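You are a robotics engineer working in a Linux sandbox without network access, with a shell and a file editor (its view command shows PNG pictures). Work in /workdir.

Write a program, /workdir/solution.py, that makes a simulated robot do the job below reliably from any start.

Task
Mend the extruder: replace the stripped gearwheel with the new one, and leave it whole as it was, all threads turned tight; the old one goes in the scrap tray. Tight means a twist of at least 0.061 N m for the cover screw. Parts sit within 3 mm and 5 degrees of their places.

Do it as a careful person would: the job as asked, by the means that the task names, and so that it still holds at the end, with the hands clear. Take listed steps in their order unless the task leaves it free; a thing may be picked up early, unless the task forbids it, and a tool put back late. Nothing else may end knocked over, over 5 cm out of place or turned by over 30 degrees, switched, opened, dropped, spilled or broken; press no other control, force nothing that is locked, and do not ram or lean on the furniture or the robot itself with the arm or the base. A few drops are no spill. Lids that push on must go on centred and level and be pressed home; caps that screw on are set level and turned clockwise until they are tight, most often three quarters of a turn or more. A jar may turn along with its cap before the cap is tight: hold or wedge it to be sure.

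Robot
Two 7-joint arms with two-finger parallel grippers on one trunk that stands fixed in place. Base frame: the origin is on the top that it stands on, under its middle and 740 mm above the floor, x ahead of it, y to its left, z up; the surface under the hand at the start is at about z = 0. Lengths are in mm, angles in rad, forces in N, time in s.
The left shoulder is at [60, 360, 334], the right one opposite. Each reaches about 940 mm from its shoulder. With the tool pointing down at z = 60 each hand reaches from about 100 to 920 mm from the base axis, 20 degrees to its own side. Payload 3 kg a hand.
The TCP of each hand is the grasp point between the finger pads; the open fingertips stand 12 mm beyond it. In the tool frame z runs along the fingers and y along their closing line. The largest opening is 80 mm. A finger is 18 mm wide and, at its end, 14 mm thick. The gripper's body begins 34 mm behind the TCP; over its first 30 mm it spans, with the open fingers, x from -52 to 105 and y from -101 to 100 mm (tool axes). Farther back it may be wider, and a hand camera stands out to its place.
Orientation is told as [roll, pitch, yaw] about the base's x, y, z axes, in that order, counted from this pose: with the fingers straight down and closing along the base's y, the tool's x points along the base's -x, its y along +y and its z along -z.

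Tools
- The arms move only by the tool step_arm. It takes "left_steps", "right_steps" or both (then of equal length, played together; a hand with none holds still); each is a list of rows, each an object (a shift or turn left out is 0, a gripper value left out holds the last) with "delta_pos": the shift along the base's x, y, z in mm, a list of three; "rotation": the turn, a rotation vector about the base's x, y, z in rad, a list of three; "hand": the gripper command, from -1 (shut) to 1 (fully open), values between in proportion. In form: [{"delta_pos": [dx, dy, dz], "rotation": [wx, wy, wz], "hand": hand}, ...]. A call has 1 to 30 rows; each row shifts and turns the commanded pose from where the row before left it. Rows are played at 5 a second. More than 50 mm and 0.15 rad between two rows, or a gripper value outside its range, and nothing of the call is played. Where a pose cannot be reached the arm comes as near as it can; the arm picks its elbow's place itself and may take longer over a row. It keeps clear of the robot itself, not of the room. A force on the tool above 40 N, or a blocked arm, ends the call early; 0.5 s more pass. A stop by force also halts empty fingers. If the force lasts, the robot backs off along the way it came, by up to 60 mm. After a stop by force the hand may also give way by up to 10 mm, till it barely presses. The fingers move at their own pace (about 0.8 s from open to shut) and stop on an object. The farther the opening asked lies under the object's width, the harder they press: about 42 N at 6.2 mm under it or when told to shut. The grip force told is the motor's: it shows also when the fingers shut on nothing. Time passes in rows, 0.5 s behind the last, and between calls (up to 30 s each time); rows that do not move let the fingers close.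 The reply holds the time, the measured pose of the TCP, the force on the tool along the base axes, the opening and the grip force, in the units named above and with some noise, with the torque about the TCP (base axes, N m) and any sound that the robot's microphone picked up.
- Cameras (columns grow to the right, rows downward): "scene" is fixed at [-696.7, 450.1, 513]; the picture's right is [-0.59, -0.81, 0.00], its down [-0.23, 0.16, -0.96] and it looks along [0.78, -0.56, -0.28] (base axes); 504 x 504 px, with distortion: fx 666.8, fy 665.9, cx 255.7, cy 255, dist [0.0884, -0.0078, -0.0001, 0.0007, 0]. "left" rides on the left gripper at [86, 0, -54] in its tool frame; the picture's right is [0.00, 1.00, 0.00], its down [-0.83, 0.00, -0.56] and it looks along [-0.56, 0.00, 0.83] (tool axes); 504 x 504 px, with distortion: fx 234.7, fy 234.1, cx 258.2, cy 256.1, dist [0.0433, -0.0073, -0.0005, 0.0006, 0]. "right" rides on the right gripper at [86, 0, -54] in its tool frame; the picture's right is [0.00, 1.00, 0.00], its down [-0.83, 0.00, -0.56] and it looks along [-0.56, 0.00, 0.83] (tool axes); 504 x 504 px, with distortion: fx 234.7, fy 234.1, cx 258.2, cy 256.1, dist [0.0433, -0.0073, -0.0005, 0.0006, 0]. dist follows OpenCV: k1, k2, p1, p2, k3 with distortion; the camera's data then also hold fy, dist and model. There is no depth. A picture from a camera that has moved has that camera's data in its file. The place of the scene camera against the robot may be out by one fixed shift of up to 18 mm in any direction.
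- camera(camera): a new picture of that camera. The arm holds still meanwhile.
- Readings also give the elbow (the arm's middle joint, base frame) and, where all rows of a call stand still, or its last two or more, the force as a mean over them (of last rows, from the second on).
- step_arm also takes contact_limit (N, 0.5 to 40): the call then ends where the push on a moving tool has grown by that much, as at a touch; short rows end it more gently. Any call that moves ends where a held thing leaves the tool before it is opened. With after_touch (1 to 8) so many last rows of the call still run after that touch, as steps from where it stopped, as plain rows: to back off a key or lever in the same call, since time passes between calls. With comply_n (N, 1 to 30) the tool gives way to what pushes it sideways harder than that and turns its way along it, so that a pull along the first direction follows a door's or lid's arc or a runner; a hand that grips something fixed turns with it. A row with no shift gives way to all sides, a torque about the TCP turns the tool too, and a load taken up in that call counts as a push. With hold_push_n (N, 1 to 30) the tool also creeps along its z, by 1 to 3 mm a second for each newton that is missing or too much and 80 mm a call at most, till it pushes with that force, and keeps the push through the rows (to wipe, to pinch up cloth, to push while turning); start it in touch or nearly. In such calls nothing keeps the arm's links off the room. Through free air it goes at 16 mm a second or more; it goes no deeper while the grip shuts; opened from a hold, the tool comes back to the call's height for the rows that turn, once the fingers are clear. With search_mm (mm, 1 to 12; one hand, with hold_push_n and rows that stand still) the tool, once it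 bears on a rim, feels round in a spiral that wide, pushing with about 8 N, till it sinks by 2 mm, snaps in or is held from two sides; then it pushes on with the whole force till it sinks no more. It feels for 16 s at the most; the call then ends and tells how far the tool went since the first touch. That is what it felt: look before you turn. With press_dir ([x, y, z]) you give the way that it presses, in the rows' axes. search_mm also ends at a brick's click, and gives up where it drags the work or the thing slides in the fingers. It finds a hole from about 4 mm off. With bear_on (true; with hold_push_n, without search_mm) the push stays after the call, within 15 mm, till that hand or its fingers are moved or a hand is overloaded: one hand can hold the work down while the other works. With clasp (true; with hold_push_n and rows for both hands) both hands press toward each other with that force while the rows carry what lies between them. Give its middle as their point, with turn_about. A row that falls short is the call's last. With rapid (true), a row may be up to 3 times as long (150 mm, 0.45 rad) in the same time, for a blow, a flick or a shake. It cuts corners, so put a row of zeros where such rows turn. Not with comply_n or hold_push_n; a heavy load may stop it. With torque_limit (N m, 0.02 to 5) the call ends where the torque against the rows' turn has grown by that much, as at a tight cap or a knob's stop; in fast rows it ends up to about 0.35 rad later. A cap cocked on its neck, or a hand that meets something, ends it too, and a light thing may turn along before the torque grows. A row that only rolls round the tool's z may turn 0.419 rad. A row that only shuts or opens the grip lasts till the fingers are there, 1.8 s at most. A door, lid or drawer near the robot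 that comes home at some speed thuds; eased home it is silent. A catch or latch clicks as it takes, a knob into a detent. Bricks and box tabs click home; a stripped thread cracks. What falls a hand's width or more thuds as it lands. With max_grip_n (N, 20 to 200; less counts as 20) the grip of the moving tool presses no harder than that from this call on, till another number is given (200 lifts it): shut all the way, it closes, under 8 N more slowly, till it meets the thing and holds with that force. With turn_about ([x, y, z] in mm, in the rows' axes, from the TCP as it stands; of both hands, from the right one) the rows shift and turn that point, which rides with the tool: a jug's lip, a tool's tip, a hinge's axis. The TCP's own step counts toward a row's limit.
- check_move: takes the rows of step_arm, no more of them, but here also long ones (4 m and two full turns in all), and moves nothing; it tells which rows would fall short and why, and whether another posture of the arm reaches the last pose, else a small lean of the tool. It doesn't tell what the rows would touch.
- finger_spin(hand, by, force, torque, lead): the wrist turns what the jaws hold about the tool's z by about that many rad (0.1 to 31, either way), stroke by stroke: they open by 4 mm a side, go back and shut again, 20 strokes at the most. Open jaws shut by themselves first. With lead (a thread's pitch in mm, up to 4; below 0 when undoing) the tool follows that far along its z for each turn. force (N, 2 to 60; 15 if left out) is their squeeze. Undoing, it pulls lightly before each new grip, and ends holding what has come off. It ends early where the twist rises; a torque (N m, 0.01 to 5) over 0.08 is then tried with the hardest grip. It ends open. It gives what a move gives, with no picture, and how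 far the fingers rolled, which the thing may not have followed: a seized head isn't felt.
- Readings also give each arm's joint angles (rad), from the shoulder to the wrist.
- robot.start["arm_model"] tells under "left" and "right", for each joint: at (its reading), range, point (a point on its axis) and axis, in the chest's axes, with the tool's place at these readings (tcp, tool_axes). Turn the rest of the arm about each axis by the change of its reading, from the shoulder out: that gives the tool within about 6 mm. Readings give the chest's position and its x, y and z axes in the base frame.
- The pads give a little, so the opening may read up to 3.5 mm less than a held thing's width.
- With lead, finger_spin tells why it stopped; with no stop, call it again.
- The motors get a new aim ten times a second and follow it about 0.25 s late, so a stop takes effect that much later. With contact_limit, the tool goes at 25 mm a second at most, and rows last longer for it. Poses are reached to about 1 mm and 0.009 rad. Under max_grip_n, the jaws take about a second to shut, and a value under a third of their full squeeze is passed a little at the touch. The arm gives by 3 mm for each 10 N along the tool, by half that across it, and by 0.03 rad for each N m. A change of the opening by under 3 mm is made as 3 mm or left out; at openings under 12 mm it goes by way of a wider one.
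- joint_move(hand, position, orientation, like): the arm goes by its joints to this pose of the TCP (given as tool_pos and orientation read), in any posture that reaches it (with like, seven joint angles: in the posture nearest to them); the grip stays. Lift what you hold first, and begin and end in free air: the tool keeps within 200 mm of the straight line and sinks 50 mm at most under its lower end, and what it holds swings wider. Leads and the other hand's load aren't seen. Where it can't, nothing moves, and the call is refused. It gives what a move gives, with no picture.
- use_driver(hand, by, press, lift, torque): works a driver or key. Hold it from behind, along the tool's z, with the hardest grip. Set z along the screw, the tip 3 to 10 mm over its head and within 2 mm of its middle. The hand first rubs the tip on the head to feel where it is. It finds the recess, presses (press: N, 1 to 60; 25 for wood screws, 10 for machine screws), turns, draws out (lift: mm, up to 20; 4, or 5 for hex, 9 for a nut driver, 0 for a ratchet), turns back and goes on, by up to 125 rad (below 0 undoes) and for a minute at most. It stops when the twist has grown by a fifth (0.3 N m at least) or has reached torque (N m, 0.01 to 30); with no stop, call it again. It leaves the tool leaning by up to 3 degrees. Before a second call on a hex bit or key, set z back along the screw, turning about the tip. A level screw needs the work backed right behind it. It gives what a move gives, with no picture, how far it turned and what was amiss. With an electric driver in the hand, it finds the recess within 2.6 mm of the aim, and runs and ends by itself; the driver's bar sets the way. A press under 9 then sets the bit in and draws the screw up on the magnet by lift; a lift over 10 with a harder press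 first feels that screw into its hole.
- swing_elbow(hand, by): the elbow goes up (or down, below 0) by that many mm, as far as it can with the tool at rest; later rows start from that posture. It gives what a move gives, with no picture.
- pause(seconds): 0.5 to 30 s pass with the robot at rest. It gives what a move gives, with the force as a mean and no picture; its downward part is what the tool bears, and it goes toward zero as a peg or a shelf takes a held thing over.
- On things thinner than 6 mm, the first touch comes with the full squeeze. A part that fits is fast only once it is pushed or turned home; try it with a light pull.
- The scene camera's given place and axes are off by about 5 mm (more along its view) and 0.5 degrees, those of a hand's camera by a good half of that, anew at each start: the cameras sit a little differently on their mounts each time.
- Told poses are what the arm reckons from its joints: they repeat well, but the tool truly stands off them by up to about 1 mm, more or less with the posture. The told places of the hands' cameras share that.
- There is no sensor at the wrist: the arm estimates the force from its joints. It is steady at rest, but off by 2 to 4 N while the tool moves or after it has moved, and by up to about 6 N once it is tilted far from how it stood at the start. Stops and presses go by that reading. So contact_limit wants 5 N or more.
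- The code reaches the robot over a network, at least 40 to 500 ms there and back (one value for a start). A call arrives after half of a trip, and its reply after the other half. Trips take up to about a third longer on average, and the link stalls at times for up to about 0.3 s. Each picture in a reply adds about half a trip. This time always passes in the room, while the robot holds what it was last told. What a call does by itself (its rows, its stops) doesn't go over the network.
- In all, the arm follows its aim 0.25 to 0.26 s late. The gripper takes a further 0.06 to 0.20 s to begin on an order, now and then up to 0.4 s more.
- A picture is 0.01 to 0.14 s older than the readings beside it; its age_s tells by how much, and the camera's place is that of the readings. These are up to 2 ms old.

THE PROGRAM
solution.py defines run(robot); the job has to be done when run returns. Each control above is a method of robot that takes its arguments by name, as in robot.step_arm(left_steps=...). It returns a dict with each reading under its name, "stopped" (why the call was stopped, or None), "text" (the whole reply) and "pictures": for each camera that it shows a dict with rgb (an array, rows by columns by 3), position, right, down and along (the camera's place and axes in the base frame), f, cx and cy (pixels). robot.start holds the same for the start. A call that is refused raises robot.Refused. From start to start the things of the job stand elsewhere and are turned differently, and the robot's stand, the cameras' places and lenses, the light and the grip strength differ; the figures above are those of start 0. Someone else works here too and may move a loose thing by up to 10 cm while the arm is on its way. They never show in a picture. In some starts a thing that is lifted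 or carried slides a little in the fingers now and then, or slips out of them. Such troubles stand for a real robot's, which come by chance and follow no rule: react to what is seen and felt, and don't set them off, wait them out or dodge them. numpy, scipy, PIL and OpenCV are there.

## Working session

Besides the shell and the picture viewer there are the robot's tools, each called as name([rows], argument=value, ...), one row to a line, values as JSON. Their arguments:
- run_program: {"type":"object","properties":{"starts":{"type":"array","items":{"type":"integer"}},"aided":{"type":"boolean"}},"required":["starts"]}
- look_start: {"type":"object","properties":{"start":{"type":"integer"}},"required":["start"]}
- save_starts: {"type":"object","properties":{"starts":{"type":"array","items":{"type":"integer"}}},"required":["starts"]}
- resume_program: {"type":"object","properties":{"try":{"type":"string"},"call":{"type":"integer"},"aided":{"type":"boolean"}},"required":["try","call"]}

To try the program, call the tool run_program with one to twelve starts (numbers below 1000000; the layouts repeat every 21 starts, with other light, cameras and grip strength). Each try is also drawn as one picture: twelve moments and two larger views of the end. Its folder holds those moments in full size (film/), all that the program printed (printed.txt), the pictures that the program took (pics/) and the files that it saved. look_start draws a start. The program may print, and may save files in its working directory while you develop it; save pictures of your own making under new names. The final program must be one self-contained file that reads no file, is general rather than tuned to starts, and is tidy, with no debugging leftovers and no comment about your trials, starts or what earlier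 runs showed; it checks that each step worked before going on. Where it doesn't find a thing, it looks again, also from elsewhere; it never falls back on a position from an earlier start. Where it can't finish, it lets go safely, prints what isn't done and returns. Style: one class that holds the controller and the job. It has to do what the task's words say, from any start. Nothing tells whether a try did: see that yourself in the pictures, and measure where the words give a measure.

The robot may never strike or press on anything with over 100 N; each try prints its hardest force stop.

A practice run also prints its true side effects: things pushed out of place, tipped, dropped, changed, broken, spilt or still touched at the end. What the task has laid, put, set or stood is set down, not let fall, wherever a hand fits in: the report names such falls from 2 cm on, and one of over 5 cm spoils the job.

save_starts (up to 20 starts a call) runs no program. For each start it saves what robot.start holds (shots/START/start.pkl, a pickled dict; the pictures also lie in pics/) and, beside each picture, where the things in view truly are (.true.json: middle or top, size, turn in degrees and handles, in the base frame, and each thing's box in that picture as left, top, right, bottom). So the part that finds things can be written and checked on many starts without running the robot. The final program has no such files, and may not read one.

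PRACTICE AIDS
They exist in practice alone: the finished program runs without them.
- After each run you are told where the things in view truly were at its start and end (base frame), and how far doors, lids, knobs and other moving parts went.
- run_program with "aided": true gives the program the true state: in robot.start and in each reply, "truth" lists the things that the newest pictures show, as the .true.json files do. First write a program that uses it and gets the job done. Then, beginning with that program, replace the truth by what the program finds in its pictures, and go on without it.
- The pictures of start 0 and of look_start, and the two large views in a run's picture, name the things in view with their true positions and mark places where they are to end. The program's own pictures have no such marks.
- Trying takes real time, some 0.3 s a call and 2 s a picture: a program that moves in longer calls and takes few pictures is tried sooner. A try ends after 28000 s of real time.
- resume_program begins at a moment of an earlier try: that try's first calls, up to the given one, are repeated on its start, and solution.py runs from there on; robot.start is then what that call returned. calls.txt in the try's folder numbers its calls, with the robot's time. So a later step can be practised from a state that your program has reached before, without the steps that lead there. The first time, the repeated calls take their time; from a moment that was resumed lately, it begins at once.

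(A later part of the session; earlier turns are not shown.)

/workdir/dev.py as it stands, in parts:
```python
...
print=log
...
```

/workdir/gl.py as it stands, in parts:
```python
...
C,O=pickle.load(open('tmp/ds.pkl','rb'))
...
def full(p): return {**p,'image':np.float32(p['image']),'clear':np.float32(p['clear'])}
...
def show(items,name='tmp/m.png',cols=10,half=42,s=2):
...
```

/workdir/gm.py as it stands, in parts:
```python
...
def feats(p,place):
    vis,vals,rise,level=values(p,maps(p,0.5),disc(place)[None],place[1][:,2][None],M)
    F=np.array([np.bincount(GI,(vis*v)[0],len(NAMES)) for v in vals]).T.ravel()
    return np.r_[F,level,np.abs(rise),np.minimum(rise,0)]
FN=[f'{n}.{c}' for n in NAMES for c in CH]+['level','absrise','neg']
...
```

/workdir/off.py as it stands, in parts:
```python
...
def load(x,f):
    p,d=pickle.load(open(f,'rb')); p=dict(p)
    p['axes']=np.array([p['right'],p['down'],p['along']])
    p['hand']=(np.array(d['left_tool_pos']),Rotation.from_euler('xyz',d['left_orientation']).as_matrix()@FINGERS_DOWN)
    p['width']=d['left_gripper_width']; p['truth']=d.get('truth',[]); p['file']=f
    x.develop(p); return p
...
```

```bash
cd /workdir && export OMP_NUM_THREADS=1 OPENBLAS_NUM_THREADS=1 && cat > tr.py <<'EOF'
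exec(open('gm.py').read())
from scipy.optimize import minimize
import glob
def posfeat(i):
    c=C[i]; return np.array([feats(full(p),c['place']) for p in c['pics']])
if not os.path.exists('tmp/posf.pkl'):
    with mp.Pool(2) as pool: pickle.dump(pool.map(posfeat,range(len(C)),8),open('tmp/posf.pkl','wb'))
PF=pickle.load(open('tmp/posf.pkl','rb'))
RN,RP=[],[]
for f in sorted(glob.glob('tmp/mine_*.pkl')):
    a,b=pickle.load(open(f,'rb')); RN+=a; RP+=b
good=[i for i,c in enumerate(C) if c['score']>(0.7 if c['key'][4]<=3 else 0) and len(c['pics'])>1]
def run_of(f): return f.split('/')[1]
def lay(f): return int(run_of(f).split('start')[1])
def data(keep=lambda f:True):
    P=[];W=[]
    for i in good:
        c=C[i]
        if not keep(c['pics'][0]['file']): continue
        F=PF[i]; n=len(F); prs=[(a,b) for a in range(n) for b in range(a+1,n)][:10]
        for a,b in prs: P.append((F[a]+F[b])/2); W.append((3 if c['key'][4]>15 else 1)/len(prs))
    N=[r['F'].mean(0) for rr in RN for r in rr if keep(r['files'][0])]
    D=[r['Ft'].mean(0)-r['F'].mean(0) for rr in RP for r in rr if keep(r['files'][0]) and (r['err'][0]>3 or r['err'][1]>20)]
    return np.array(P),np.array(W),np.array(N),np.array(D)
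def train(P,W,N,D,l1,mask=None,l2=1e-3,pw=1.0):
    sd=np.vstack([P,N]).std(0)+0.02; n=P.shape[1]; mask=np.ones(n,bool) if mask is None else mask
    P,N,D=[(A/sd)[:,mask] for A in (P,N,D)]; m=mask.sum(); W=W/W.sum()
    sp=lambda z:np.logaddexp(0,z); sg=lambda z:0.5+0.5*np.tanh(z/2)
    def f(x):
        w=x[:m]-x[m:2*m]; b=x[-1]; zp,zn,zd=P@w+b,N@w+b,D@w
        L=W@sp(-zp)+sp(zn).mean()+pw*sp(2-zd).mean()+l1*x[:-1].sum()+l2*w@w
        gw=-(W*sg(-zp))@P+sg(zn)@N/len(N)-pw*sg(2-zd)@D/len(D)+2*l2*w; gb=-W@sg(-zp)+sg(zn).mean()
        return L,np.r_[gw+l1,-gw+l1,gb]
    r=minimize(f,np.zeros(2*m+1),jac=True,method='L-BFGS-B',bounds=[(0,None)]*(2*m)+[(None,None)],options=dict(maxiter=3000))
    w=np.zeros(n); w[mask]=r.x[:m]-r.x[m:2*m]; return w/sd,r.x[-1]
def report(w,b,P,W,N,D,name=''):
    zp,zn,zd=P@w+b,N@w+b,D@w; th=np.percentile(zn,99)
    print(name,'nz',(w!=0).sum(),'neg 50/90/99/max',np.percentile(zn,[50,90,99,100]).round(1),'pos 1/5/50',np.percentile(zp,[1,5,50]).round(1),'miss@1%% %.3f'%(W@(zp<th)/W.sum()),'wrongpose %.3f'%(zd<0).mean())
EOF
cat > e40.py <<'EOF'
exec(open('tr.py').read())
A=data(); print([len(a) for a in A])
zn=np.array([r['score'] for rr in RN for r in rr]); print('old neg',np.percentile(zn,[50,90,99,100]).round(2))
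ts=np.array([rr[0]['true'] for rr in RP]); top=np.array([C[rr[0]['case']]['key'][4]>15 for rr in RP]); print('old miss@1%',(ts[top]<np.percentile(zn,99)).mean(),(ts[~top]<np.percentile(zn,99)).mean())
print('old wrong best',np.mean([ (lambda r:r['err'][0]>3 or r['err'][1]>20)(max(rr,key=lambda r:r['score'])) for rr in RP]))
for l1 in (0.02,0.01,0.004,0.001):
    for k in range(2):
        w,b=train(*data(lambda f:lay(f)%2==k),l1); report(w,b,*data(lambda f:lay(f)%2!=k),name=f'l1 {l1} fold {k}')
w,b=train(*A,0.006); report(w,b,*A); pickle.dump((w,b),open('tmp/w_a.pkl','wb'))
print(b,' '.join(f'{n}:{v:.2f}' for n,v in zip(FN,w) if v))
EOF
time python3 e40.py
```

```text
[987, 987, 534, 227]
old neg [0.56 0.88 1.21 1.28]
old miss@1% 0.36363636363636365 0.0
old wrong best 0.10810810810810811
l1 0.02 fold 0 nz 22 neg 50/90/99/max [-5.1 -3.4 -1.8 -1. ] pos 1/5/50 [1.3 2.6 5.9] miss@1% 0.000 wrongpose 0.000
l1 0.02 fold 1 nz 22 neg 50/90/99/max [-5.1 -3.3 -2.1 -0.1] pos 1/5/50 [0.  1.7 5.4] miss@1% 0.000 wrongpose 0.009
l1 0.01 fold 0 nz 33 neg 50/90/99/max [-5.8 -4.  -2.3 -1.1] pos 1/5/50 [1.6 3.  6.8] miss@1% 0.000 wrongpose 0.000
l1 0.01 fold 1 nz 30 neg 50/90/99/max [-5.8 -3.8 -2.4  0.2] pos 1/5/50 [0.3 2.2 6.1] miss@1% 0.000 wrongpose 0.009
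l1 0.004 fold 0 nz 41 neg 50/90/99/max [-6.6 -4.7 -2.9 -1.3] pos 1/5/50 [1.8 3.4 7.8] miss@1% 0.000 wrongpose 0.009
l1 0.004 fold 1 nz 33 neg 50/90/99/max [-6.6 -4.4 -2.3  0.4] pos 1/5/50 [0.7 2.7 7. ] miss@1% 0.000 wrongpose 0.009
l1 0.001 fold 0 nz 77 neg 50/90/99/max [-7.6 -5.3 -3.1 -1.3] pos 1/5/50 [1.5 4.2 9.3] miss@1% 0.000 wrongpose 0.000
l1 0.001 fold 1 nz 73 neg 50/90/99/max [-7.6 -5.3 -2.7  0.3] pos 1/5/50 [1.4 3.2 8.6] miss@1% 0.000 wrongpose 0.000
 nz 38 neg 50/90/99/max [-6.2 -4.3 -2.9 -1.3] pos 1/5/50 [2.3 3.4 7.3] miss@1% 0.000 wrongpose 0.000
-9.25674861603937 flank14.2.a:2.08 flank14.2.c:-0.46 flank14.2.s:1.22 hub6.3.a:-0.18 hubarc15.a:2.20 hubarc23.c:-0.47 hubarc23.s:-0.31 near8.s:-3.17 far8.s:-1.17 near10.5.c:-2.50 near11.8.a:1.92 far11.8.a:0.48 near12.8.c:0.48 far12.8.a:1.10 far12.8.c:1.03 far12.8.s:1.77 far14.3.b:-1.64 under0.a:4.02 under0.s:0.45 under1.2.a:1.15 under1.2.s:0.75 under2.4.b:-0.58 shaft3.95.a:3.09 shaftend1.5.c:-7.91 shaftend1.5.s:1.03 shaftend3.1.a:2.88 shaftend4.6.a:0.34 shaftend4.6.s:0.83 stub3.95.b:-0.70 stub5.3.a:-1.63 stub5.3.b:-0.05 stubmid.b:-0.04 stubmid.k:-0.43 stubend1.5.c:-1.62 stubend3.1.a:4.51 stubend3.1.s:-1.79 stubend4.6.s:0.75 stubpast.c:-0.19
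real	0m6.909s
user	0m10.589s
sys	0m1.531s
```

```bash
cd /workdir && export OMP_NUM_THREADS=1 OPENBLAS_NUM_THREADS=1 && time python3 mine.py a 1 120 30 && cat > e41.py <<'EOF'
exec(open('tr.py').read())
RN1,RP1=pickle.load(open(f'tmp/mine_{sys.argv[1]}.pkl','rb'))
zn=np.array([max(r['score'] for r in rr) for rr in RN1 if rr]); print('neg',np.percentile(zn,[50,90,95,99,100]).round(2),len(zn))
ts=np.array([rr[0]['true'] for rr in RP1]); top=np.array([C[rr[0]['case']]['key'][4]>15 for rr in RP1]); print('true toppled',np.percentile(ts[top],[0,5,20,50]).round(2),'upright',np.percentile(ts[~top],[0,5,20,50]).round(2))
B=[max(rr,key=lambda r:r['score']) for rr in RP1]; E=np.array([r['err'] for r in B])
print('wrong best',[(r['files'][0][5:25],round(r['score'],1),round(r['true'],1),np.round(r['err'],1).tolist()) for r in B if r['err'][0]>3 or r['err'][1]>20])
print('err up',np.percentile(E[~top],[50,90],axis=0).round(2).tolist(),'top',np.percentile(E[top],[50,90],axis=0).round(2).tolist())
pics={p['file']:p for c in C for p in c['pics']}; pics.update({p['file']:p for p in O})
worst=sorted([r for rr in RN1 for r in rr],key=lambda r:-r['score'])[:15]
show([(pics[f],r['place'],'%.1f'%r['score']) for r in worst for f in r['files']],cols=6)
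EOF
python3 e41.py a_1
```

```text
412
Still running in the background as job /tmp/bash_jobs.1000/c2bba6c8e16d (pid 14558).
```

```bash
cat /tmp/bash_jobs.1000/c2bba6c8e16d/stdout /tmp/bash_jobs.1000/c2bba6c8e16d/stderr
```

```text
412
64 184 74
neg [0.71 3.03 3.4  4.76 8.98] 184
true toppled [3.2  4.63 7.28 8.27] upright [4.3  4.73 6.45 8.9 ]
wrong best []
err up [[0.63, 1.63], [1.3, 3.87]] top [[0.61, 1.41], [1.34, 3.16]]

real	10m29.592s
user	19m45.898s
sys	0m46.534s
```

View /workdir/tmp/m.png

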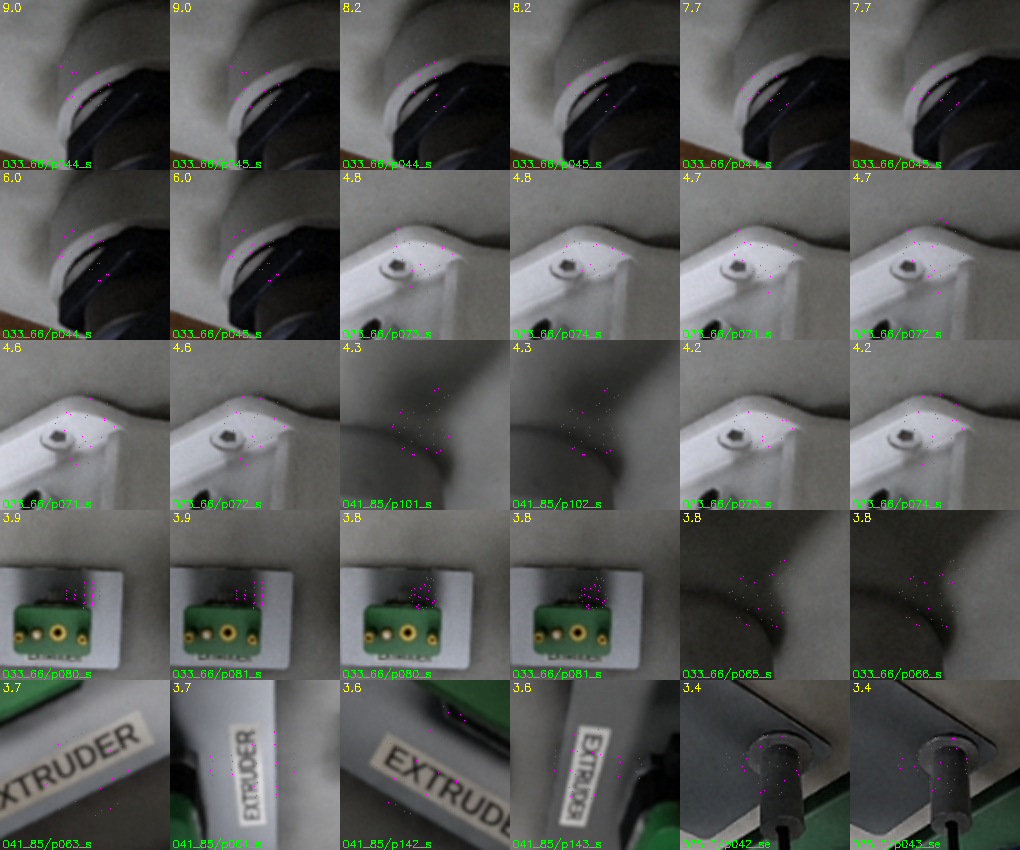

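```bash
cd /workdir && export OMP_NUM_THREADS=1 OPENBLAS_NUM_THREADS=1 && cat > e42.py <<'EOF'
exec(open('tr.py').read())
A=data(); print([len(a) for a in A])
for chs in ('acsbk','acsb','acs','ac'):
  mask=np.array([n.split('.')[-1] in chs and '.' in n for n in FN]); 
  for l1 in (0.02,0.008):
    for k in range(2):
        w,b=train(*data(lambda f:lay(f)%2==k),l1,mask); report(w,b,*data(lambda f:lay(f)%2!=k),name=f'{chs} l1 {l1} fold {k}')
for chs in ('acsbk','acs'):
    mask=np.array([n.split('.')[-1] in chs and '.' in n for n in FN]); 
    w,b=train(*A,0.01,mask); report(w,b,*A); pickle.dump((w,b),open(f'tmp/w_b{chs}.pkl','wb'))
    print(b,' '.join(f'{n}:{v:.2f}' for n,v in zip(FN,w) if v))
EOF
time python3 e42.py
```

```text
[987, 987, 1264, 408]
acsbk l1 0.02 fold 0 nz 29 neg 50/90/99/max [-4.8 -3.1 -1.7 -0.8] pos 1/5/50 [0.6 2.2 5.6] miss@1% 0.003 wrongpose 0.015
acsbk l1 0.02 fold 1 nz 33 neg 50/90/99/max [-4.8 -2.9 -1.5 -0.2] pos 1/5/50 [-0.8  1.1  4.9] miss@1% 0.003 wrongpose 0.005
acsbk l1 0.008 fold 0 nz 40 neg 50/90/99/max [-5.9 -3.8 -2.3 -1.4] pos 1/5/50 [1.2 2.7 6.7] miss@1% 0.000 wrongpose 0.010
acsbk l1 0.008 fold 1 nz 42 neg 50/90/99/max [-5.8 -3.7 -1.8 -0.6] pos 1/5/50 [-0.6  1.5  6. ] miss@1% 0.003 wrongpose 0.000
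acsb l1 0.02 fold 0 nz 29 neg 50/90/99/max [-4.8 -3.1 -1.7 -0.8] pos 1/5/50 [0.6 2.2 5.6] miss@1% 0.003 wrongpose 0.015
acsb l1 0.02 fold 1 nz 33 neg 50/90/99/max [-4.8 -2.9 -1.5 -0.2] pos 1/5/50 [-0.8  1.1  4.9] miss@1% 0.003 wrongpose 0.005
acsb l1 0.008 fold 0 nz 40 neg 50/90/99/max [-5.9 -3.8 -2.3 -1.4] pos 1/5/50 [1.2 2.7 6.7] miss@1% 0.000 wrongpose 0.010
acsb l1 0.008 fold 1 nz 40 neg 50/90/99/max [-5.8 -3.7 -1.8 -0.6] pos 1/5/50 [-0.6  1.5  6. ] miss@1% 0.003 wrongpose 0.000
acs l1 0.02 fold 0 nz 28 neg 50/90/99/max [-4.8 -2.7 -1.   0.2] pos 1/5/50 [0.9 2.4 5.4] miss@1% 0.000 wrongpose 0.010
acs l1 0.02 fold 1 nz 32 neg 50/90/99/max [-4.7 -2.9 -1.5 -0.1] pos 1/5/50 [-1.1  0.9  4.8] miss@1% 0.003 wrongpose 0.005
acs l1 0.008 fold 0 nz 36 neg 50/90/99/max [-5.8 -3.4 -1.1 -0.2] pos 1/5/50 [1.5 3.2 6.5] miss@1% 0.000 wrongpose 0.010
acs l1 0.008 fold 1 nz 35 neg 50/90/99/max [-5.8 -3.7 -1.7 -0.1] pos 1/5/50 [-1.4  1.2  5.8] miss@1% 0.005 wrongpose 0.000
ac l1 0.02 fold 0 nz 18 neg 50/90/99/max [-4.8 -3.  -0.8  0.3] pos 1/5/50 [0.8 2.2 5.4] miss@1% 0.000 wrongpose 0.021
ac l1 0.02 fold 1 nz 24 neg 50/90/99/max [-4.8 -2.8 -1.   0.6] pos 1/5/50 [-0.9  1.   4.8] miss@1% 0.006 wrongpose 0.005
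ac l1 0.008 fold 0 nz 24 neg 50/90/99/max [-5.8 -3.7 -0.9 -0. ] pos 1/5/50 [1.4 2.9 6.5] miss@1% 0.000 wrongpose 0.005
ac l1 0.008 fold 1 nz 27 neg 50/90/99/max [-5.8 -3.5 -1.4  0.6] pos 1/5/50 [-1.   1.4  5.9] miss@1% 0.005 wrongpose 0.005
 nz 42 neg 50/90/99/max [-5.5 -3.6 -1.8 -0.9] pos 1/5/50 [1.3 2.8 6.3] miss@1% 0.000 wrongpose 0.000
-9.43705938813521 flank14.2.a:3.53 flank14.2.c:-0.31 flank14.2.s:1.02 hub4.85.a:2.17 hub6.3.a:-3.29 hubmid.s:0.08 hubarc15.a:1.31 hubarc23.c:-0.36 far8.s:-1.02 near10.5.a:-2.75 near10.5.c:-4.04 far10.5.a:-1.79 near11.8.a:4.62 far11.8.a:1.33 far11.8.s:0.04 near12.8.c:2.81 near12.8.s:0.58 far12.8.a:2.89 far12.8.c:0.69 far12.8.s:1.24 under0.a:0.65 under1.2.s:0.53 under2.4.b:-1.48 shaft3.95.a:3.35 shaftmid.a:0.19 shaftend1.5.a:-0.60 shaftend1.5.c:-7.33 shaftend3.1.a:3.10 shaftend4.6.a:0.69 stub3.95.a:0.50 stub3.95.b:-0.35 stub5.3.a:-0.23 stub5.3.s:-2.07 stub5.3.b:-0.38 stubmid.a:2.43 stubend1.5.c:-5.42 stubend1.5.s:-2.57 stubend3.1.a:2.28 stubend3.1.s:-0.03 stubend4.6.s:0.15 stubtip.s:-0.08 stubpast.c:-6.05
 nz 39 neg 50/90/99/max [-5.5 -3.5 -1.7 -0.3] pos 1/5/50 [1.  2.9 6.2] miss@1% 0.000 wrongpose 0.000
-9.94930938978548 teeth.a:0.11 flank14.2.a:3.90 flank14.2.s:0.90 hub4.85.a:2.40 hub6.3.a:-3.11 hubarc15.a:1.22 hubarc23.c:-0.10 far8.s:-1.34 near10.5.a:-2.91 near10.5.c:-4.21 far10.5.a:-1.48 near11.8.a:5.04 far11.8.a:1.28 far11.8.s:0.02 near12.8.c:3.16 near12.8.s:0.83 far12.8.a:2.99 far12.8.c:0.33 far12.8.s:1.12 under0.a:0.96 under0.s:0.25 under1.2.s:0.47 shaft3.95.a:3.24 shaftmid.a:0.44 shaftend1.5.a:-0.95 shaftend1.5.c:-7.48 shaftend3.1.a:3.20 shaftend4.6.a:0.89 stub3.95.a:0.21 stub5.3.a:-0.01 stub5.3.s:-2.11 stubmid.a:3.37 stubend1.5.c:-5.68 stubend1.5.s:-2.37 stubend3.1.a:2.29 stubend3.1.s:-0.12 stubend4.6.s:0.11 stubtip.s:-0.13 stubpast.c:-6.59
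real	0m1.601s
user	0m1.298s
sys	0m0.283s
```

```bash
cd /workdir && cat ds.py && cat x5.py && cat cs.sh && cat off.py && cat src/init.py && cat dev.py
```

```text
# dataset of gear pictures with true poses (grouped by unchanged truth)
exec(open('off.py').read())
import multiprocessing as mp
def slim(x,p,centre,half=110):
    c=np.round(x.project(p,centre)).astype(int); o=np.clip(c-half,0,504-2*half); sl=np.s_[o[1]:o[1]+2*half,o[0]:o[0]+2*half]
    pos,axes=x.camera_place(p)
    return dict(position=pos,axes=axes,f=p['f'],fy=p.get('fy',p['f']),cx=p['cx']-o[0],cy=p['cy']-o[1],dist=p.get('dist',np.zeros(5)),image=p['image'][sl].astype(np.float16),clear=p['clear'][sl].astype(np.uint8),file=p['file'],hand=p['hand'])
def do(run):
    x=new(); cases={}; others=[]
    for f in sorted(glob.glob(run+'/p[0-9][0-9][0-9]_*.pkl')):
        tag=f.split('/')[-1][5:-4]
        if tag not in('see_gear','grip_gear','run'): continue
        try: x,p,d=ld(f,x)
        except Exception as e: continue
        if not p['truth']: continue
        pos,axes=x.camera_place(p); hit=False
        for t in p['truth']:
            if 'gearwheel' in t['name'] and 'tilt' in t:
                c=np.array(t['centre'],float); uv=x.project(p,c)
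                if length(c-pos)<300 and (length(uv-[252,252])<90 or tag=='grip_gear' and length(c-p['hand'][0])<60):
                    cases.setdefault((t['name'],*t['centre'],t['tilt'],t['yaw']),[]).append((p,slim(x,p,c),tag)); hit=True
        if not hit and tag=='see_gear':
            others.append(slim(x,p,pos+135*axes[2],130))
    out=[]
    for key,ps in cases.items():
        h=np.arange(0,2*np.pi,0.1) if key[4]>3 else np.zeros(1); ax=turned(h,np.radians(key[4])*(key[4]>3)+0*h)[:,:,2]
        uniq=[]
        for q in ps:
            if all(length(q[0]['position']-u[0]['position'])>6 for u in uniq): uniq.append(q)
        place,s=x.fit_gear([q[0] for q in uniq[:6]],np.array(key[1:4])-4.6*ax,ax,[.5,.5,.5]+[.02*(key[4]>3)]*3)
        out.append(dict(key=key,run=run,place=place,score=s,pics=[q[1] for q in uniq],tags=[q[2] for q in uniq]))
    return out,others
if __name__=='__main__':
    runs=[r for r in sorted(glob.glob('runs/*')) if r>='runs/026' and glob.glob(r+'/p001_*.pkl')]
    with mp.Pool(2) as pool: R=pool.map(do,runs,1)
    C=[c for r in R for c in r[0]]; O=[o for r in R for o in r[1]]
    pickle.dump((C,O),open('tmp/ds.pkl','wb')); print(len(C),sum(len(c['pics']) for c in C),sum(c['key'][4]>15 for c in C),len(O))
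# harness: drop the new gear, record looks with the true pose, recover with the truth's help
class Drop(Dev):
    frac=None
    def play(self,poses,**o):
        if self.frac is not None and self.held is not None and inspect.stack()[1].function=='travel':
            k=max(1,int(self.frac*len(poses))); self.frac=None
            super().play(poses[:k])
            self.call('step_arm',left_steps=[{'hand':(self.width+6)/40-1},{},{}]); self.call('step_arm',left_steps=[{'hand':-1}])
            log('DROP from',self.aim,self.width)
            return 'slipped'
        return super().play(poses,**o)
def gtruth(pics):
    for p in pics[::-1]:
        for t in p['truth']:
            if t['name']=='gearwheel': return t
def true_place(x,pics,t):
    h=np.arange(0,2*np.pi,0.1); ax=turned(h,np.radians(t['tilt'])+0*h)[:,:,2]
    return x.fit_gear(pics,np.array(t['centre'])-4.5*ax,ax,[.7,.7,.7,.03,.03,.03])
def run(robot):
    global GEAR_HINT
    x=Drop(Spy(robot)); rs=np.random.default_rng(int(abs(robot.start['left_tool_pos'][1])*10+robot.start['left_gripper_width']*10)); cases=[]
    GEAR_HINT=0.3
    try:
        x.prepare(); x.survey(); x.first_overviews=x.overviews; first=[p['n'] for p in x.overviews]
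        x.call('pause',seconds=1)
        x.note_gear(NEW,(np.r_[x.gear_spots(None)[0][:2],0],np.eye(3)))
        drops=fails=0
        for n in range(15):
            last=disc(x.gears[NEW])
            if n: x.survey()
            t=gtruth(x.overviews)
            if t is None:
                x.survey(MORE_OVERVIEWS); t=gtruth(x.overviews)
            over=[p['n'] for p in x.overviews]
            point=np.array(t['centre'])*[1,1,0]+np.r_[rs.normal(0,5,2),max(11,t['centre'][2]-5)]
            x.note_gear(NEW,gear_place(point,np.eye(3)))
            pics=[]
            for k in range(2 if t['tilt']>10 else 1):
                side=(None,x.other_side(),rs.uniform(-4.6,0.4))[k]
                pics+=[x.look_at(point,side,0.6),x.look_at(point,tilt=-0.1)]
            t=gtruth(pics) or t
            place,score=true_place(x,pics,t); log('CASE',t['centre'],t['tilt'],fmt(place),score)
            x.note_gear(NEW,place); x.gear_pictures=pics
            upright=place[1][2,2]>UPRIGHT; before=x.pics
            got=x.grip_gear(NEW)
            cases.append(dict(first=first,over=over,last=last,point=point,pics=[p['n'] for p in pics],grip=list(range(before+1,x.pics+1)),truth=t,place=place,score=score,got=got,obstacles=dict(x.obstacles),extruder=x.extruder))
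            pickle.dump(cases,open('cases.pkl','wb'))
            if not got:
                fails+=1
                if fails>3: break
                continue
            if upright:
                drops+=1
                if drops>7: break
                poses,costs=x.free_spots((90,90)); poses=raised(poses,rs.uniform(25,70)); poses[:,4]+=rs.choice([-1,1])*rs.uniform(0.5,1.0); poses[:,4]=poses[:,4].clip(-0.9,1.1)
                x.frac=1.0; x.approach(poses,costs+rs.uniform(0,8,len(costs)),0); x.frac=None; x.call('pause',seconds=4)
            if x.lost_load() or (place:=x.set_aside((50,50),x.see_held_gear)) is None: x.let_go_of_gear(NEW)
            else: x.note_gear(NEW,place)
    except Exception: log(traceback.format_exc())
    log('END',x.robot.n,x.robot.t)
for d in runs/$1_start*; do echo == $d; grep -E 'CASE|DROP|grip_gear +=|set_aside +=|Traceback|Error|force on the tool|SHORT|approach += None' $d/log.txt | grep -v touch | sed -E 's/ +/ /g; s/cpu [0-9]+//; s/\.[0-9]{5,}//; s/(CASE \[[^]]*\] [0-9]+) <[^>]*>/\1/; s/\.0,/,/g; s/\.0\]/]/g; s/set_aside = <\[[^]]*\]/set/; s/grip_gear = /g/; s/approach = None/noroom/' | cut -c1-${W:-110} | tr '\n' ';' | sed 's/CASE/\nCASE/g'; echo; done
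# offline harness: builds the class from src/ and loads saved pictures
import pickle,glob,time,os,sys
PARTS=[n for n in 'head util shapes init motion plan vision survey gear job tail'.split() if os.path.exists(f'src/{n}.py')]
exec(''.join(open(f'src/{n}.py').read() for n in PARTS))
np.set_printoptions(suppress=True,precision=2,linewidth=170)
class FakeRobot:
    def __init__(s,st): s.start=st
def new():
    st=pickle.load(open('shots/0/start.pkl','rb')); return ExtruderRepair(FakeRobot(st))
def load(x,f):
    p,d=pickle.load(open(f,'rb')); p=dict(p)
    p['axes']=np.array([p['right'],p['down'],p['along']])
    p['hand']=(np.array(d['left_tool_pos']),Rotation.from_euler('xyz',d['left_orientation']).as_matrix()@FINGERS_DOWN)
    p['width']=d['left_gripper_width']; p['truth']=d.get('truth',[]); p['file']=f
    x.develop(p); return p
def true(p,name):
    T=[t for t in p['truth'] if t['name']==name]; return T[0] if T else None
def overlay(x,p,pts,s=3,half=90,gain=1.4,mask=True,centre=None):
    uv=x.project(p,pts); c=np.round(uv.mean(0) if centre is None else x.project(p,centre)).astype(int); o=np.clip(c-half,0,504-2*half)
    im=p['rgb'][o[1]:o[1]+2*half,o[0]:o[0]+2*half,::-1]
    im=cv2.convertScaleAbs(cv2.resize(im,None,fx=s,fy=s,interpolation=cv2.INTER_CUBIC),alpha=gain)
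    if mask:
        m=cv2.resize(p['clear'][o[1]:o[1]+2*half,o[0]:o[0]+2*half],None,fx=s,fy=s)<0.5; im[m,0]=np.minimum(im[m,0].astype(int)+50,255)
    for u,v in (uv-o+0.5)*s-0.5: cv2.circle(im,(int(u*16),int(v*16)),10,(255,0,255),-1,cv2.LINE_AA,4)
    cv2.putText(im,p['file'][5:-4],(2,12),0,0.4,(0,255,255)); return im
def sheet(ims,cols,name='tmp/m.png'):
    ims=list(ims)
    while len(ims)%cols: ims.append(0*ims[0])
    cv2.imwrite(name,np.vstack([np.hstack(ims[i:i+cols]) for i in range(0,len(ims),cols)]))
def pts_of(edges,place): return edges[:,:3]@place[1].T+place[0]
def ld(f,x=None):
    x=x or new(); p,d=pickle.load(open(f,'rb')); x.mount=d['mount']; x.mount_slack=np.zeros(6); x.balance=d['balance']; x.load=d['load']
    return x,load(x,f),d
import json
def raw(x,run,n,width=80):
    j=json.load(open(f'runs/{run}/pics/{n:03d}_left.json')); p={k:(np.array(v) if isinstance(v,list) else v) for k,v in j.items()}
    p['rgb']=cv2.imread(f'runs/{run}/pics/{n:03d}_left.png')[...,::-1].copy(); p['axes']=np.array([p['right'],p['down'],p['along']])
    C=np.array([[0,1,0],[-0.83,0,-0.5576],[-0.5576,0,0.83]]); F=p['axes'].T@C
    p['hand']=(p['position']-F@CAMERA_PLACE,F); p['width']=width; p['file']=f'runs/{run}/{n}....'; x.develop(p); return p
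def mapimg(m,s=2,x0=0,x1=440,y0=-560,y1=160):
    i0,i1,j0,j1=(x0+80)//2,(x1+80)//2,(y0+720)//2,(y1+720)//2
    return cv2.resize(np.uint8(np.clip(m[i0:i1,j0:j1],0,255))[::-1,::-1],None,fx=s,fy=s,interpolation=cv2.INTER_NEAREST)
def mappt(p,s=2,x1=440,y1=160): return int((y1-p[1])/2*s),int((x1-p[0])/2*s)


class ExtruderRepair:
    def __init__(self, robot):
        self.robot = robot
        self.state = robot.start
        self.random = np.random.default_rng(0)
        self.aim = np.zeros(5)
        self.aim, self.aim_frame = self.measured(), self.measured_frame()
        self.opening = self.last_opening = 80.0
        self.load = NO_POINTS  # points on what the hand holds, in the tool frame
        self.obstacles = {}  # name: (centre, axes, half sizes, rounding)
        self.refused = []  # hand poses that the arm would not take
        self.failed = []  # hand poses at which a grip came to nothing
        self.body_points = np.vstack([box_surface(box, 12) for box in HAND_BOXES])
        self.finger_points = np.vstack([box_surface(box, 9) for box in FINGER_BOXES])
        self.balance = None  # gains that take the colour cast out of the pictures
        self.mount = np.zeros(6)  # the camera's shift and turn from where it is told to be
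        self.mount_slack = MOUNT_SLACK
        self.held = None  # the place of what the hand holds, in the tool frame
        self.held_width = 0.0
        self.held_points = NO_POINTS
        self.overviews = self.first_overviews = self.gear_pictures = []
        self.gears = {}  # name: the place where it was last
        self.gripped = self.first_sight = None  # how a gearwheel sat and showed as the fingers shut on it
        self.across = 1  # the cover's axis along which the fingers closed to take it off
        self.lifts = np.zeros(2)  # how far each screw stands above its seat
        self.extruder = self.home = self.tray = self.cover = None


import builtins, pickle, traceback, time, inspect
_LOG=open('log.txt','w')
np.set_printoptions(suppress=True,precision=2,linewidth=200)
def log(*a): builtins.print(*a,file=_LOG,flush=True)
print=log
SHORT={'gearwheel':'new','extruder body':'body','extruder cover':'cov','cover screw':'scr','stripped gearwheel':'old','scrap tray':'tray','red hex driver':'drv'}
def fmt(v):
    if isinstance(v,tuple) and len(v)==2 and getattr(v[1],'shape',0)==(3,3):
        e=np.degrees(Rotation.from_matrix(v[1]).as_euler('xyz')); return f'<{np.round(v[0],1).tolist()} {np.round(e,1).tolist()}>'.replace(', ',',')
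    if isinstance(v,(tuple,list)): return '('+' '.join(fmt(u) for u in v[:8])+')'
    if isinstance(v,dict): return f"pic{v.get('n','')}"
    if isinstance(v,np.ndarray): return str(np.round(v,2).tolist()).replace(', ',',') if v.size<13 else f'a{v.shape}'
    if isinstance(v,float): return f'{v:.2f}'
    return str(v)[:60]
class Spy:
    def __init__(s,robot): s._r=robot; s.start=robot.start; s.Refused=robot.Refused; s.n=0; s.truth=[]; s.t=0
    def __getattr__(s,name):
        def f(**k):
            s.n+=1
            rep=getattr(s._r,name)(**k)
            s.truth=rep.get('truth') or s.truth; s.t=rep.get('t',s.t)
            odd={a:b for a,b in rep.items() if b and not a.startswith(('left_','right_','chest','left joints','right joints')) and a not in('t','text','pictures','truth','arm_model','taken','stops so far','head pan, tilt') and not (name=='check_move' and 'short' not in a)}
            odd={a:b for a,b in odd.items() if not a.startswith('stopped in')}
            if odd: log(f'    ! call {s.n} t={s.t} {name}',str(odd).replace('the force on the tool changed by as much as was asked','touch').replace("; the commanded pose now lies on the row's line, as far along as the tool got",'')[:200],*([rep['left_tool_pos'],rep['left_contact_force']] if 'left_tool_pos' in rep else []))
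            if name=='joint_move': log(f'    joint_move t={s.t}',rep['right_joint angles'][:3])
            return rep
        return f
class Dev(ExtruderRepair):
    depth=0; pics=0; seen={}
    def picture(self):
        p=super().picture(); self.pics+=1; p['n']=self.pics
        tag=[f.function for f in inspect.stack()[1:9] if f.function not in('w','<listcomp>','look_at','picture','<genexpr>')][0]
        T=self.robot.truth; out=[]
        for t in T:
            if t['name'] in SHORT:
                k=SHORT[t['name']]; d=f"{[int(v) for v in t['centre']]}y{t['yaw']:.0f}t{t['tilt']}".replace(' ','')
                if k=="scr": k+=str(sum(u["name"]==t["name"] and (u["centre"][0]+2*u["centre"][1]<t["centre"][0]+2*t["centre"][1]) for u in T))
                if self.seen.get(k)!=d: out.append(k[:3]+d)
                self.seen[k]=d
        log('  '*self.depth+f'pic{self.pics} call {self.robot.n} t={self.robot.t} {fmt(self.measured())} w={self.width}',*out)
        d={k:v for k,v in self.state.items() if k not in('pictures','text')}; d.update(truth=T,mount=self.mount,held=self.held,load=self.load,extruder=self.extruder,balance=self.balance,yaw=self.measured()[3])
        pickle.dump(({k:v for k,v in p.items() if k not in('image','clear','past load')},d),open(f'p{self.pics:03d}_{tag}.pkl','wb'))
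        p['truth']=T
        return p
    def play(self,poses,**o):
        r=super().play(poses,**o); d=self.distances_to(self.aim[None])[0]
        if d>6 or r=='the hand fell short': log('  SHORT',round(d,1),str(r)[:40],fmt(self.aim),fmt(self.measured()),self.state['text'][:0 if r!='the hand fell short' else 900].replace(chr(10),' '))
        return r
    def grip(self,opening):
        if opening and 4<self.width<10: _LOG.write(f"[{self.width} {self.state['left_torque'][2]}]")
        return super().grip(opening)
def trace(name,args=True,enter=False):
    f=getattr(Dev,name)
    def w(self,*a,**k):
        if enter: log('  '*self.depth+f'> {name} call {self.robot.n} t={self.robot.t}',fmt(a) if args and a else '')
        self.depth+=1; t0=time.process_time()
        try: r=f(self,*a,**k)
        finally: self.depth-=1
        dt=time.process_time()-t0
        if not enter or r is not None: log('  '*self.depth+name,fmt(a) if args and not enter else '','=',fmt(r),f'cpu {dt:.0f}' if dt>3 else '')
        return r
    setattr(Dev,name,w)
for n in 'approach search fit hold gear_spots fit_gear brownness screw_lifts sight_held_gear'.split(): trace(n,False)
for n in 'lower see_held_cover load_weight see_held_gear'.split(): trace(n)
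for n in 'find_cover pick_up_cover seat_cover see_cover withdraw find_extruder take_off_cover scrap_old_gear fit_new_gear put_on_cover tighten_screws turn_screw grip_cover lift_off_cover survey shift_extruder grip_gear insert_gear feel_home find_gear set_aside put_in_tray'.split():
    if hasattr(Dev,n): trace(n,n in('turn_screw','find_gear','shift_extruder'),True)
_ns=Dev.note_surroundings
def quiet(self):
    global log
    l=log; log=lambda *a:None
    try: _ns(self)
    finally: log=l
    log('  '*self.depth+'around',*[k[:3]+fmt(v[0][:2]) for k,v in self.obstacles.items() if k in('red driver','leaflet','tray')])
Dev.note_surroundings=quiet
def run(robot):
    x=Dev(Spy(robot))
    try: x.run()
    except Exception: log(traceback.format_exc())
    log('mount',x.mount*[1,1,1,57.3,57.3,57.3]); log('END',x.robot.n,x.robot.t)
```

```bash
cd /workdir && export OMP_NUM_THREADS=1 OPENBLAS_NUM_THREADS=1 && cat src/util.py | sed -n 1,103p && sed -n 1,60p src/vision.py
```

```text
def wrap(angle):
    return (angle + np.pi) % (2 * np.pi) - np.pi


def length(vectors):
    return np.sqrt((np.asarray(vectors) ** 2).sum(-1))


def unit(vectors):
    return vectors / np.maximum(length(vectors), 1e-9)[..., None]


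def grid(*ranges):
    return np.stack(np.meshgrid(*ranges, indexing="ij"), -1).reshape(-1, len(ranges))


def turned(yaw, tilt=0.0):
    """The axes of a frame that is leant about its y, then turned about the vertical."""
    c, s, ct, st = np.broadcast_arrays(np.cos(yaw), np.sin(yaw), np.cos(tilt), np.sin(tilt))
    return np.stack([c * ct, -s, c * st, s * ct, c, s * st, -st, 0 * c, ct], -1).reshape(*c.shape, 3, 3)


def heading(axes):
    """The yaw of a frame, however far it leans about its y."""
    return np.arctan2(-axes[0, 1], axes[1, 1])


def tool_frame(pose):
    return turned(pose[..., 3], pose[..., 4]) @ FINGERS_DOWN


def raised(pose, height):
    return pose + np.array([0, 0, height, 0, 0])


def between(start, end, spacing):
    """Hand poses along the straight line, without its start."""
    count = int(length((end - start) * POSE_SCALE) / spacing) + 1
    return start + (end - start) * np.arange(1, count + 1)[:, None] / count


def box_surface(box, spacing):
    points = grid(*[np.linspace(a, b, int(np.ceil((b - a) / spacing)) + 1) for a, b in np.reshape(box, (3, 2))])
    return points[((points == points.min(0)) | (points == points.max(0))).any(1)]


def box_distance(points, half):
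    beyond = np.abs(points) - half
    return length(np.maximum(beyond, 0)) + np.minimum(beyond.max(-1), 0)


def segment_distance(points, start, end):
    along = np.clip((points - start) @ (end - start) / length(end - start) ** 2, 0, 1)
    return length(points - start - along[..., None] * (end - start))


def sample(image, pixels):
    """The image's values at a two-dimensional array of pixel places; zero outside it."""
    return cv2.remap(image, np.clip(pixels, -9, 2000).astype(np.float32), None, cv2.INTER_LINEAR)


def blurred(image, sigma):
    return cv2.GaussianBlur(np.float32(image), (0, 0), sigma)


def tint(image, colour):
    """How strongly each pixel leans to the colour, whatever its brightness."""
    image = blurred(image, 0.8)
    return image @ np.float32(colour) / (image.mean(2) + 10)


def colourfulness(image, sigma):
    return np.ptp(blurred(image, sigma), axis=2) / (image.mean(2) + 15)


def log_shade(image):
    return np.log(image.mean(2) + 15)


def mean_where(maps, shown):
    return (maps * shown).sum(0) / np.maximum(shown.sum(0), 1)


def hand_poses(points, yaws, tilts):
    """Hand poses, with each yaw brought into the range in which the wrist works."""
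    return np.c_[points, (yaws + 5.5) % (2 * np.pi) - 5.5, tilts + 0 * yaws]


def finger_depth(tilt):
    """How far the fingers' lowest corner lies under the TCP."""
    return 12 * np.cos(tilt) + 9 * np.abs(np.sin(tilt))


def overtilt(tilt):
    """What speaks against a grip that will call for this tilt of the hand later."""
    return 25 * (np.abs(tilt - 0.15) - 0.45).clip(0)


def require(condition, trouble):
    if not condition:
        raise RuntimeError(trouble)

    # ------------------------------------------------------------------ seeing

    def picture(self):
        picture = dict(self.robot.camera(camera="left")["pictures"]["left"])
        picture["axes"] = np.array([picture["right"], picture["down"], picture["along"]])
        picture["hand"] = (np.array(self.state["left_tool_pos"]), self.measured_frame())
        picture["width"] = self.width
        self.develop(picture)
        return picture

    def develop(self, picture):
        """Add the colour-balanced image, and a mask of what the hand itself does not hide."""
        rgb = picture["rgb"].astype(np.float32)
        if self.balance is None:
            grey = rgb[(rgb.min(2) > 0.7 * rgb.max(2)) & (rgb.max(2) < 240)].mean(0)
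            self.balance = grey.mean() / grey
        picture["image"] = rgb * self.balance
        picture["clear"] = np.ones(rgb.shape[:2], np.float32)
        tcp, frame = picture["hand"]
        for box in FINGER_BOXES + [(-25, 25, -40, 102, -50, -34)]:
            corners = grid(*np.reshape(box, (3, 2))) + [0, picture["width"] / 2, 0]
            for side in ([1, 1, 1], [1, -1, 1]):
                hull = cv2.convexHull(self.project(picture, corners * side @ frame.T + tcp).round().astype(np.int32))
                cv2.fillConvexPoly(picture["clear"], hull, 0)
        picture["clear"] = cv2.erode(picture["clear"], np.ones((5, 5)), borderValue=0)

    def past_load(self, picture):
        """The picture without the part that the held thing hides."""
        tcp, frame = picture["hand"]
        clear = picture["clear"].copy()
        if len(self.load):
            hull = cv2.convexHull(self.project(picture, self.load @ frame.T + tcp).round().astype(np.int32))
            cv2.fillConvexPoly(clear, hull, 0)
        return {**picture, "clear": cv2.erode(clear, np.ones((5, 5)))}

    def camera_place(self, picture, mount=None):
        """The camera's position and axes, corrected for how it sits on its mount."""
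        mount = self.mount if mount is None else mount
        return picture["position"] + mount[:3] @ picture["axes"], cv2.Rodrigues(mount[3:].copy())[0] @ picture["axes"]

    def project(self, picture, points, mount=None):
        position, axes = self.camera_place(picture, mount)
        local = (points - position) @ axes.T
        depth = np.maximum(local[..., 2], 0.3 * length(local) + 1e-6)
        x, y = local[..., 0] / depth, local[..., 1] / depth
        k1, k2, p1, p2, k3 = picture.get("dist", np.zeros(5))
        r2 = np.minimum(x * x + y * y, 3)
        gain = 1 + r2 * (k1 + r2 * (k2 + r2 * k3))
        u = x * gain + 2 * p1 * x * y + p2 * (r2 + 2 * x * x)
        v = y * gain + 2 * p2 * x * y + p1 * (r2 + 2 * y * y)
        return np.stack([picture["cx"] + picture["f"] * u, picture["cy"] + picture.get("fy", picture["f"]) * v], -1)

    def bench_maps(self, pictures, shade, height):
        """What each picture shows on a level plane over the bench, and where it shows anything."""
        points = np.dstack([BENCH, np.full(BENCH.shape[:2], height)])
        pixels = [self.project(picture, points) for picture in pictures]
        return (np.array([sample(shade(picture["image"]), at) for picture, at in zip(pictures, pixels)]),
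                np.array([sample(picture["clear"], at) > 0.9 for picture, at in zip(pictures, pixels)]))
```

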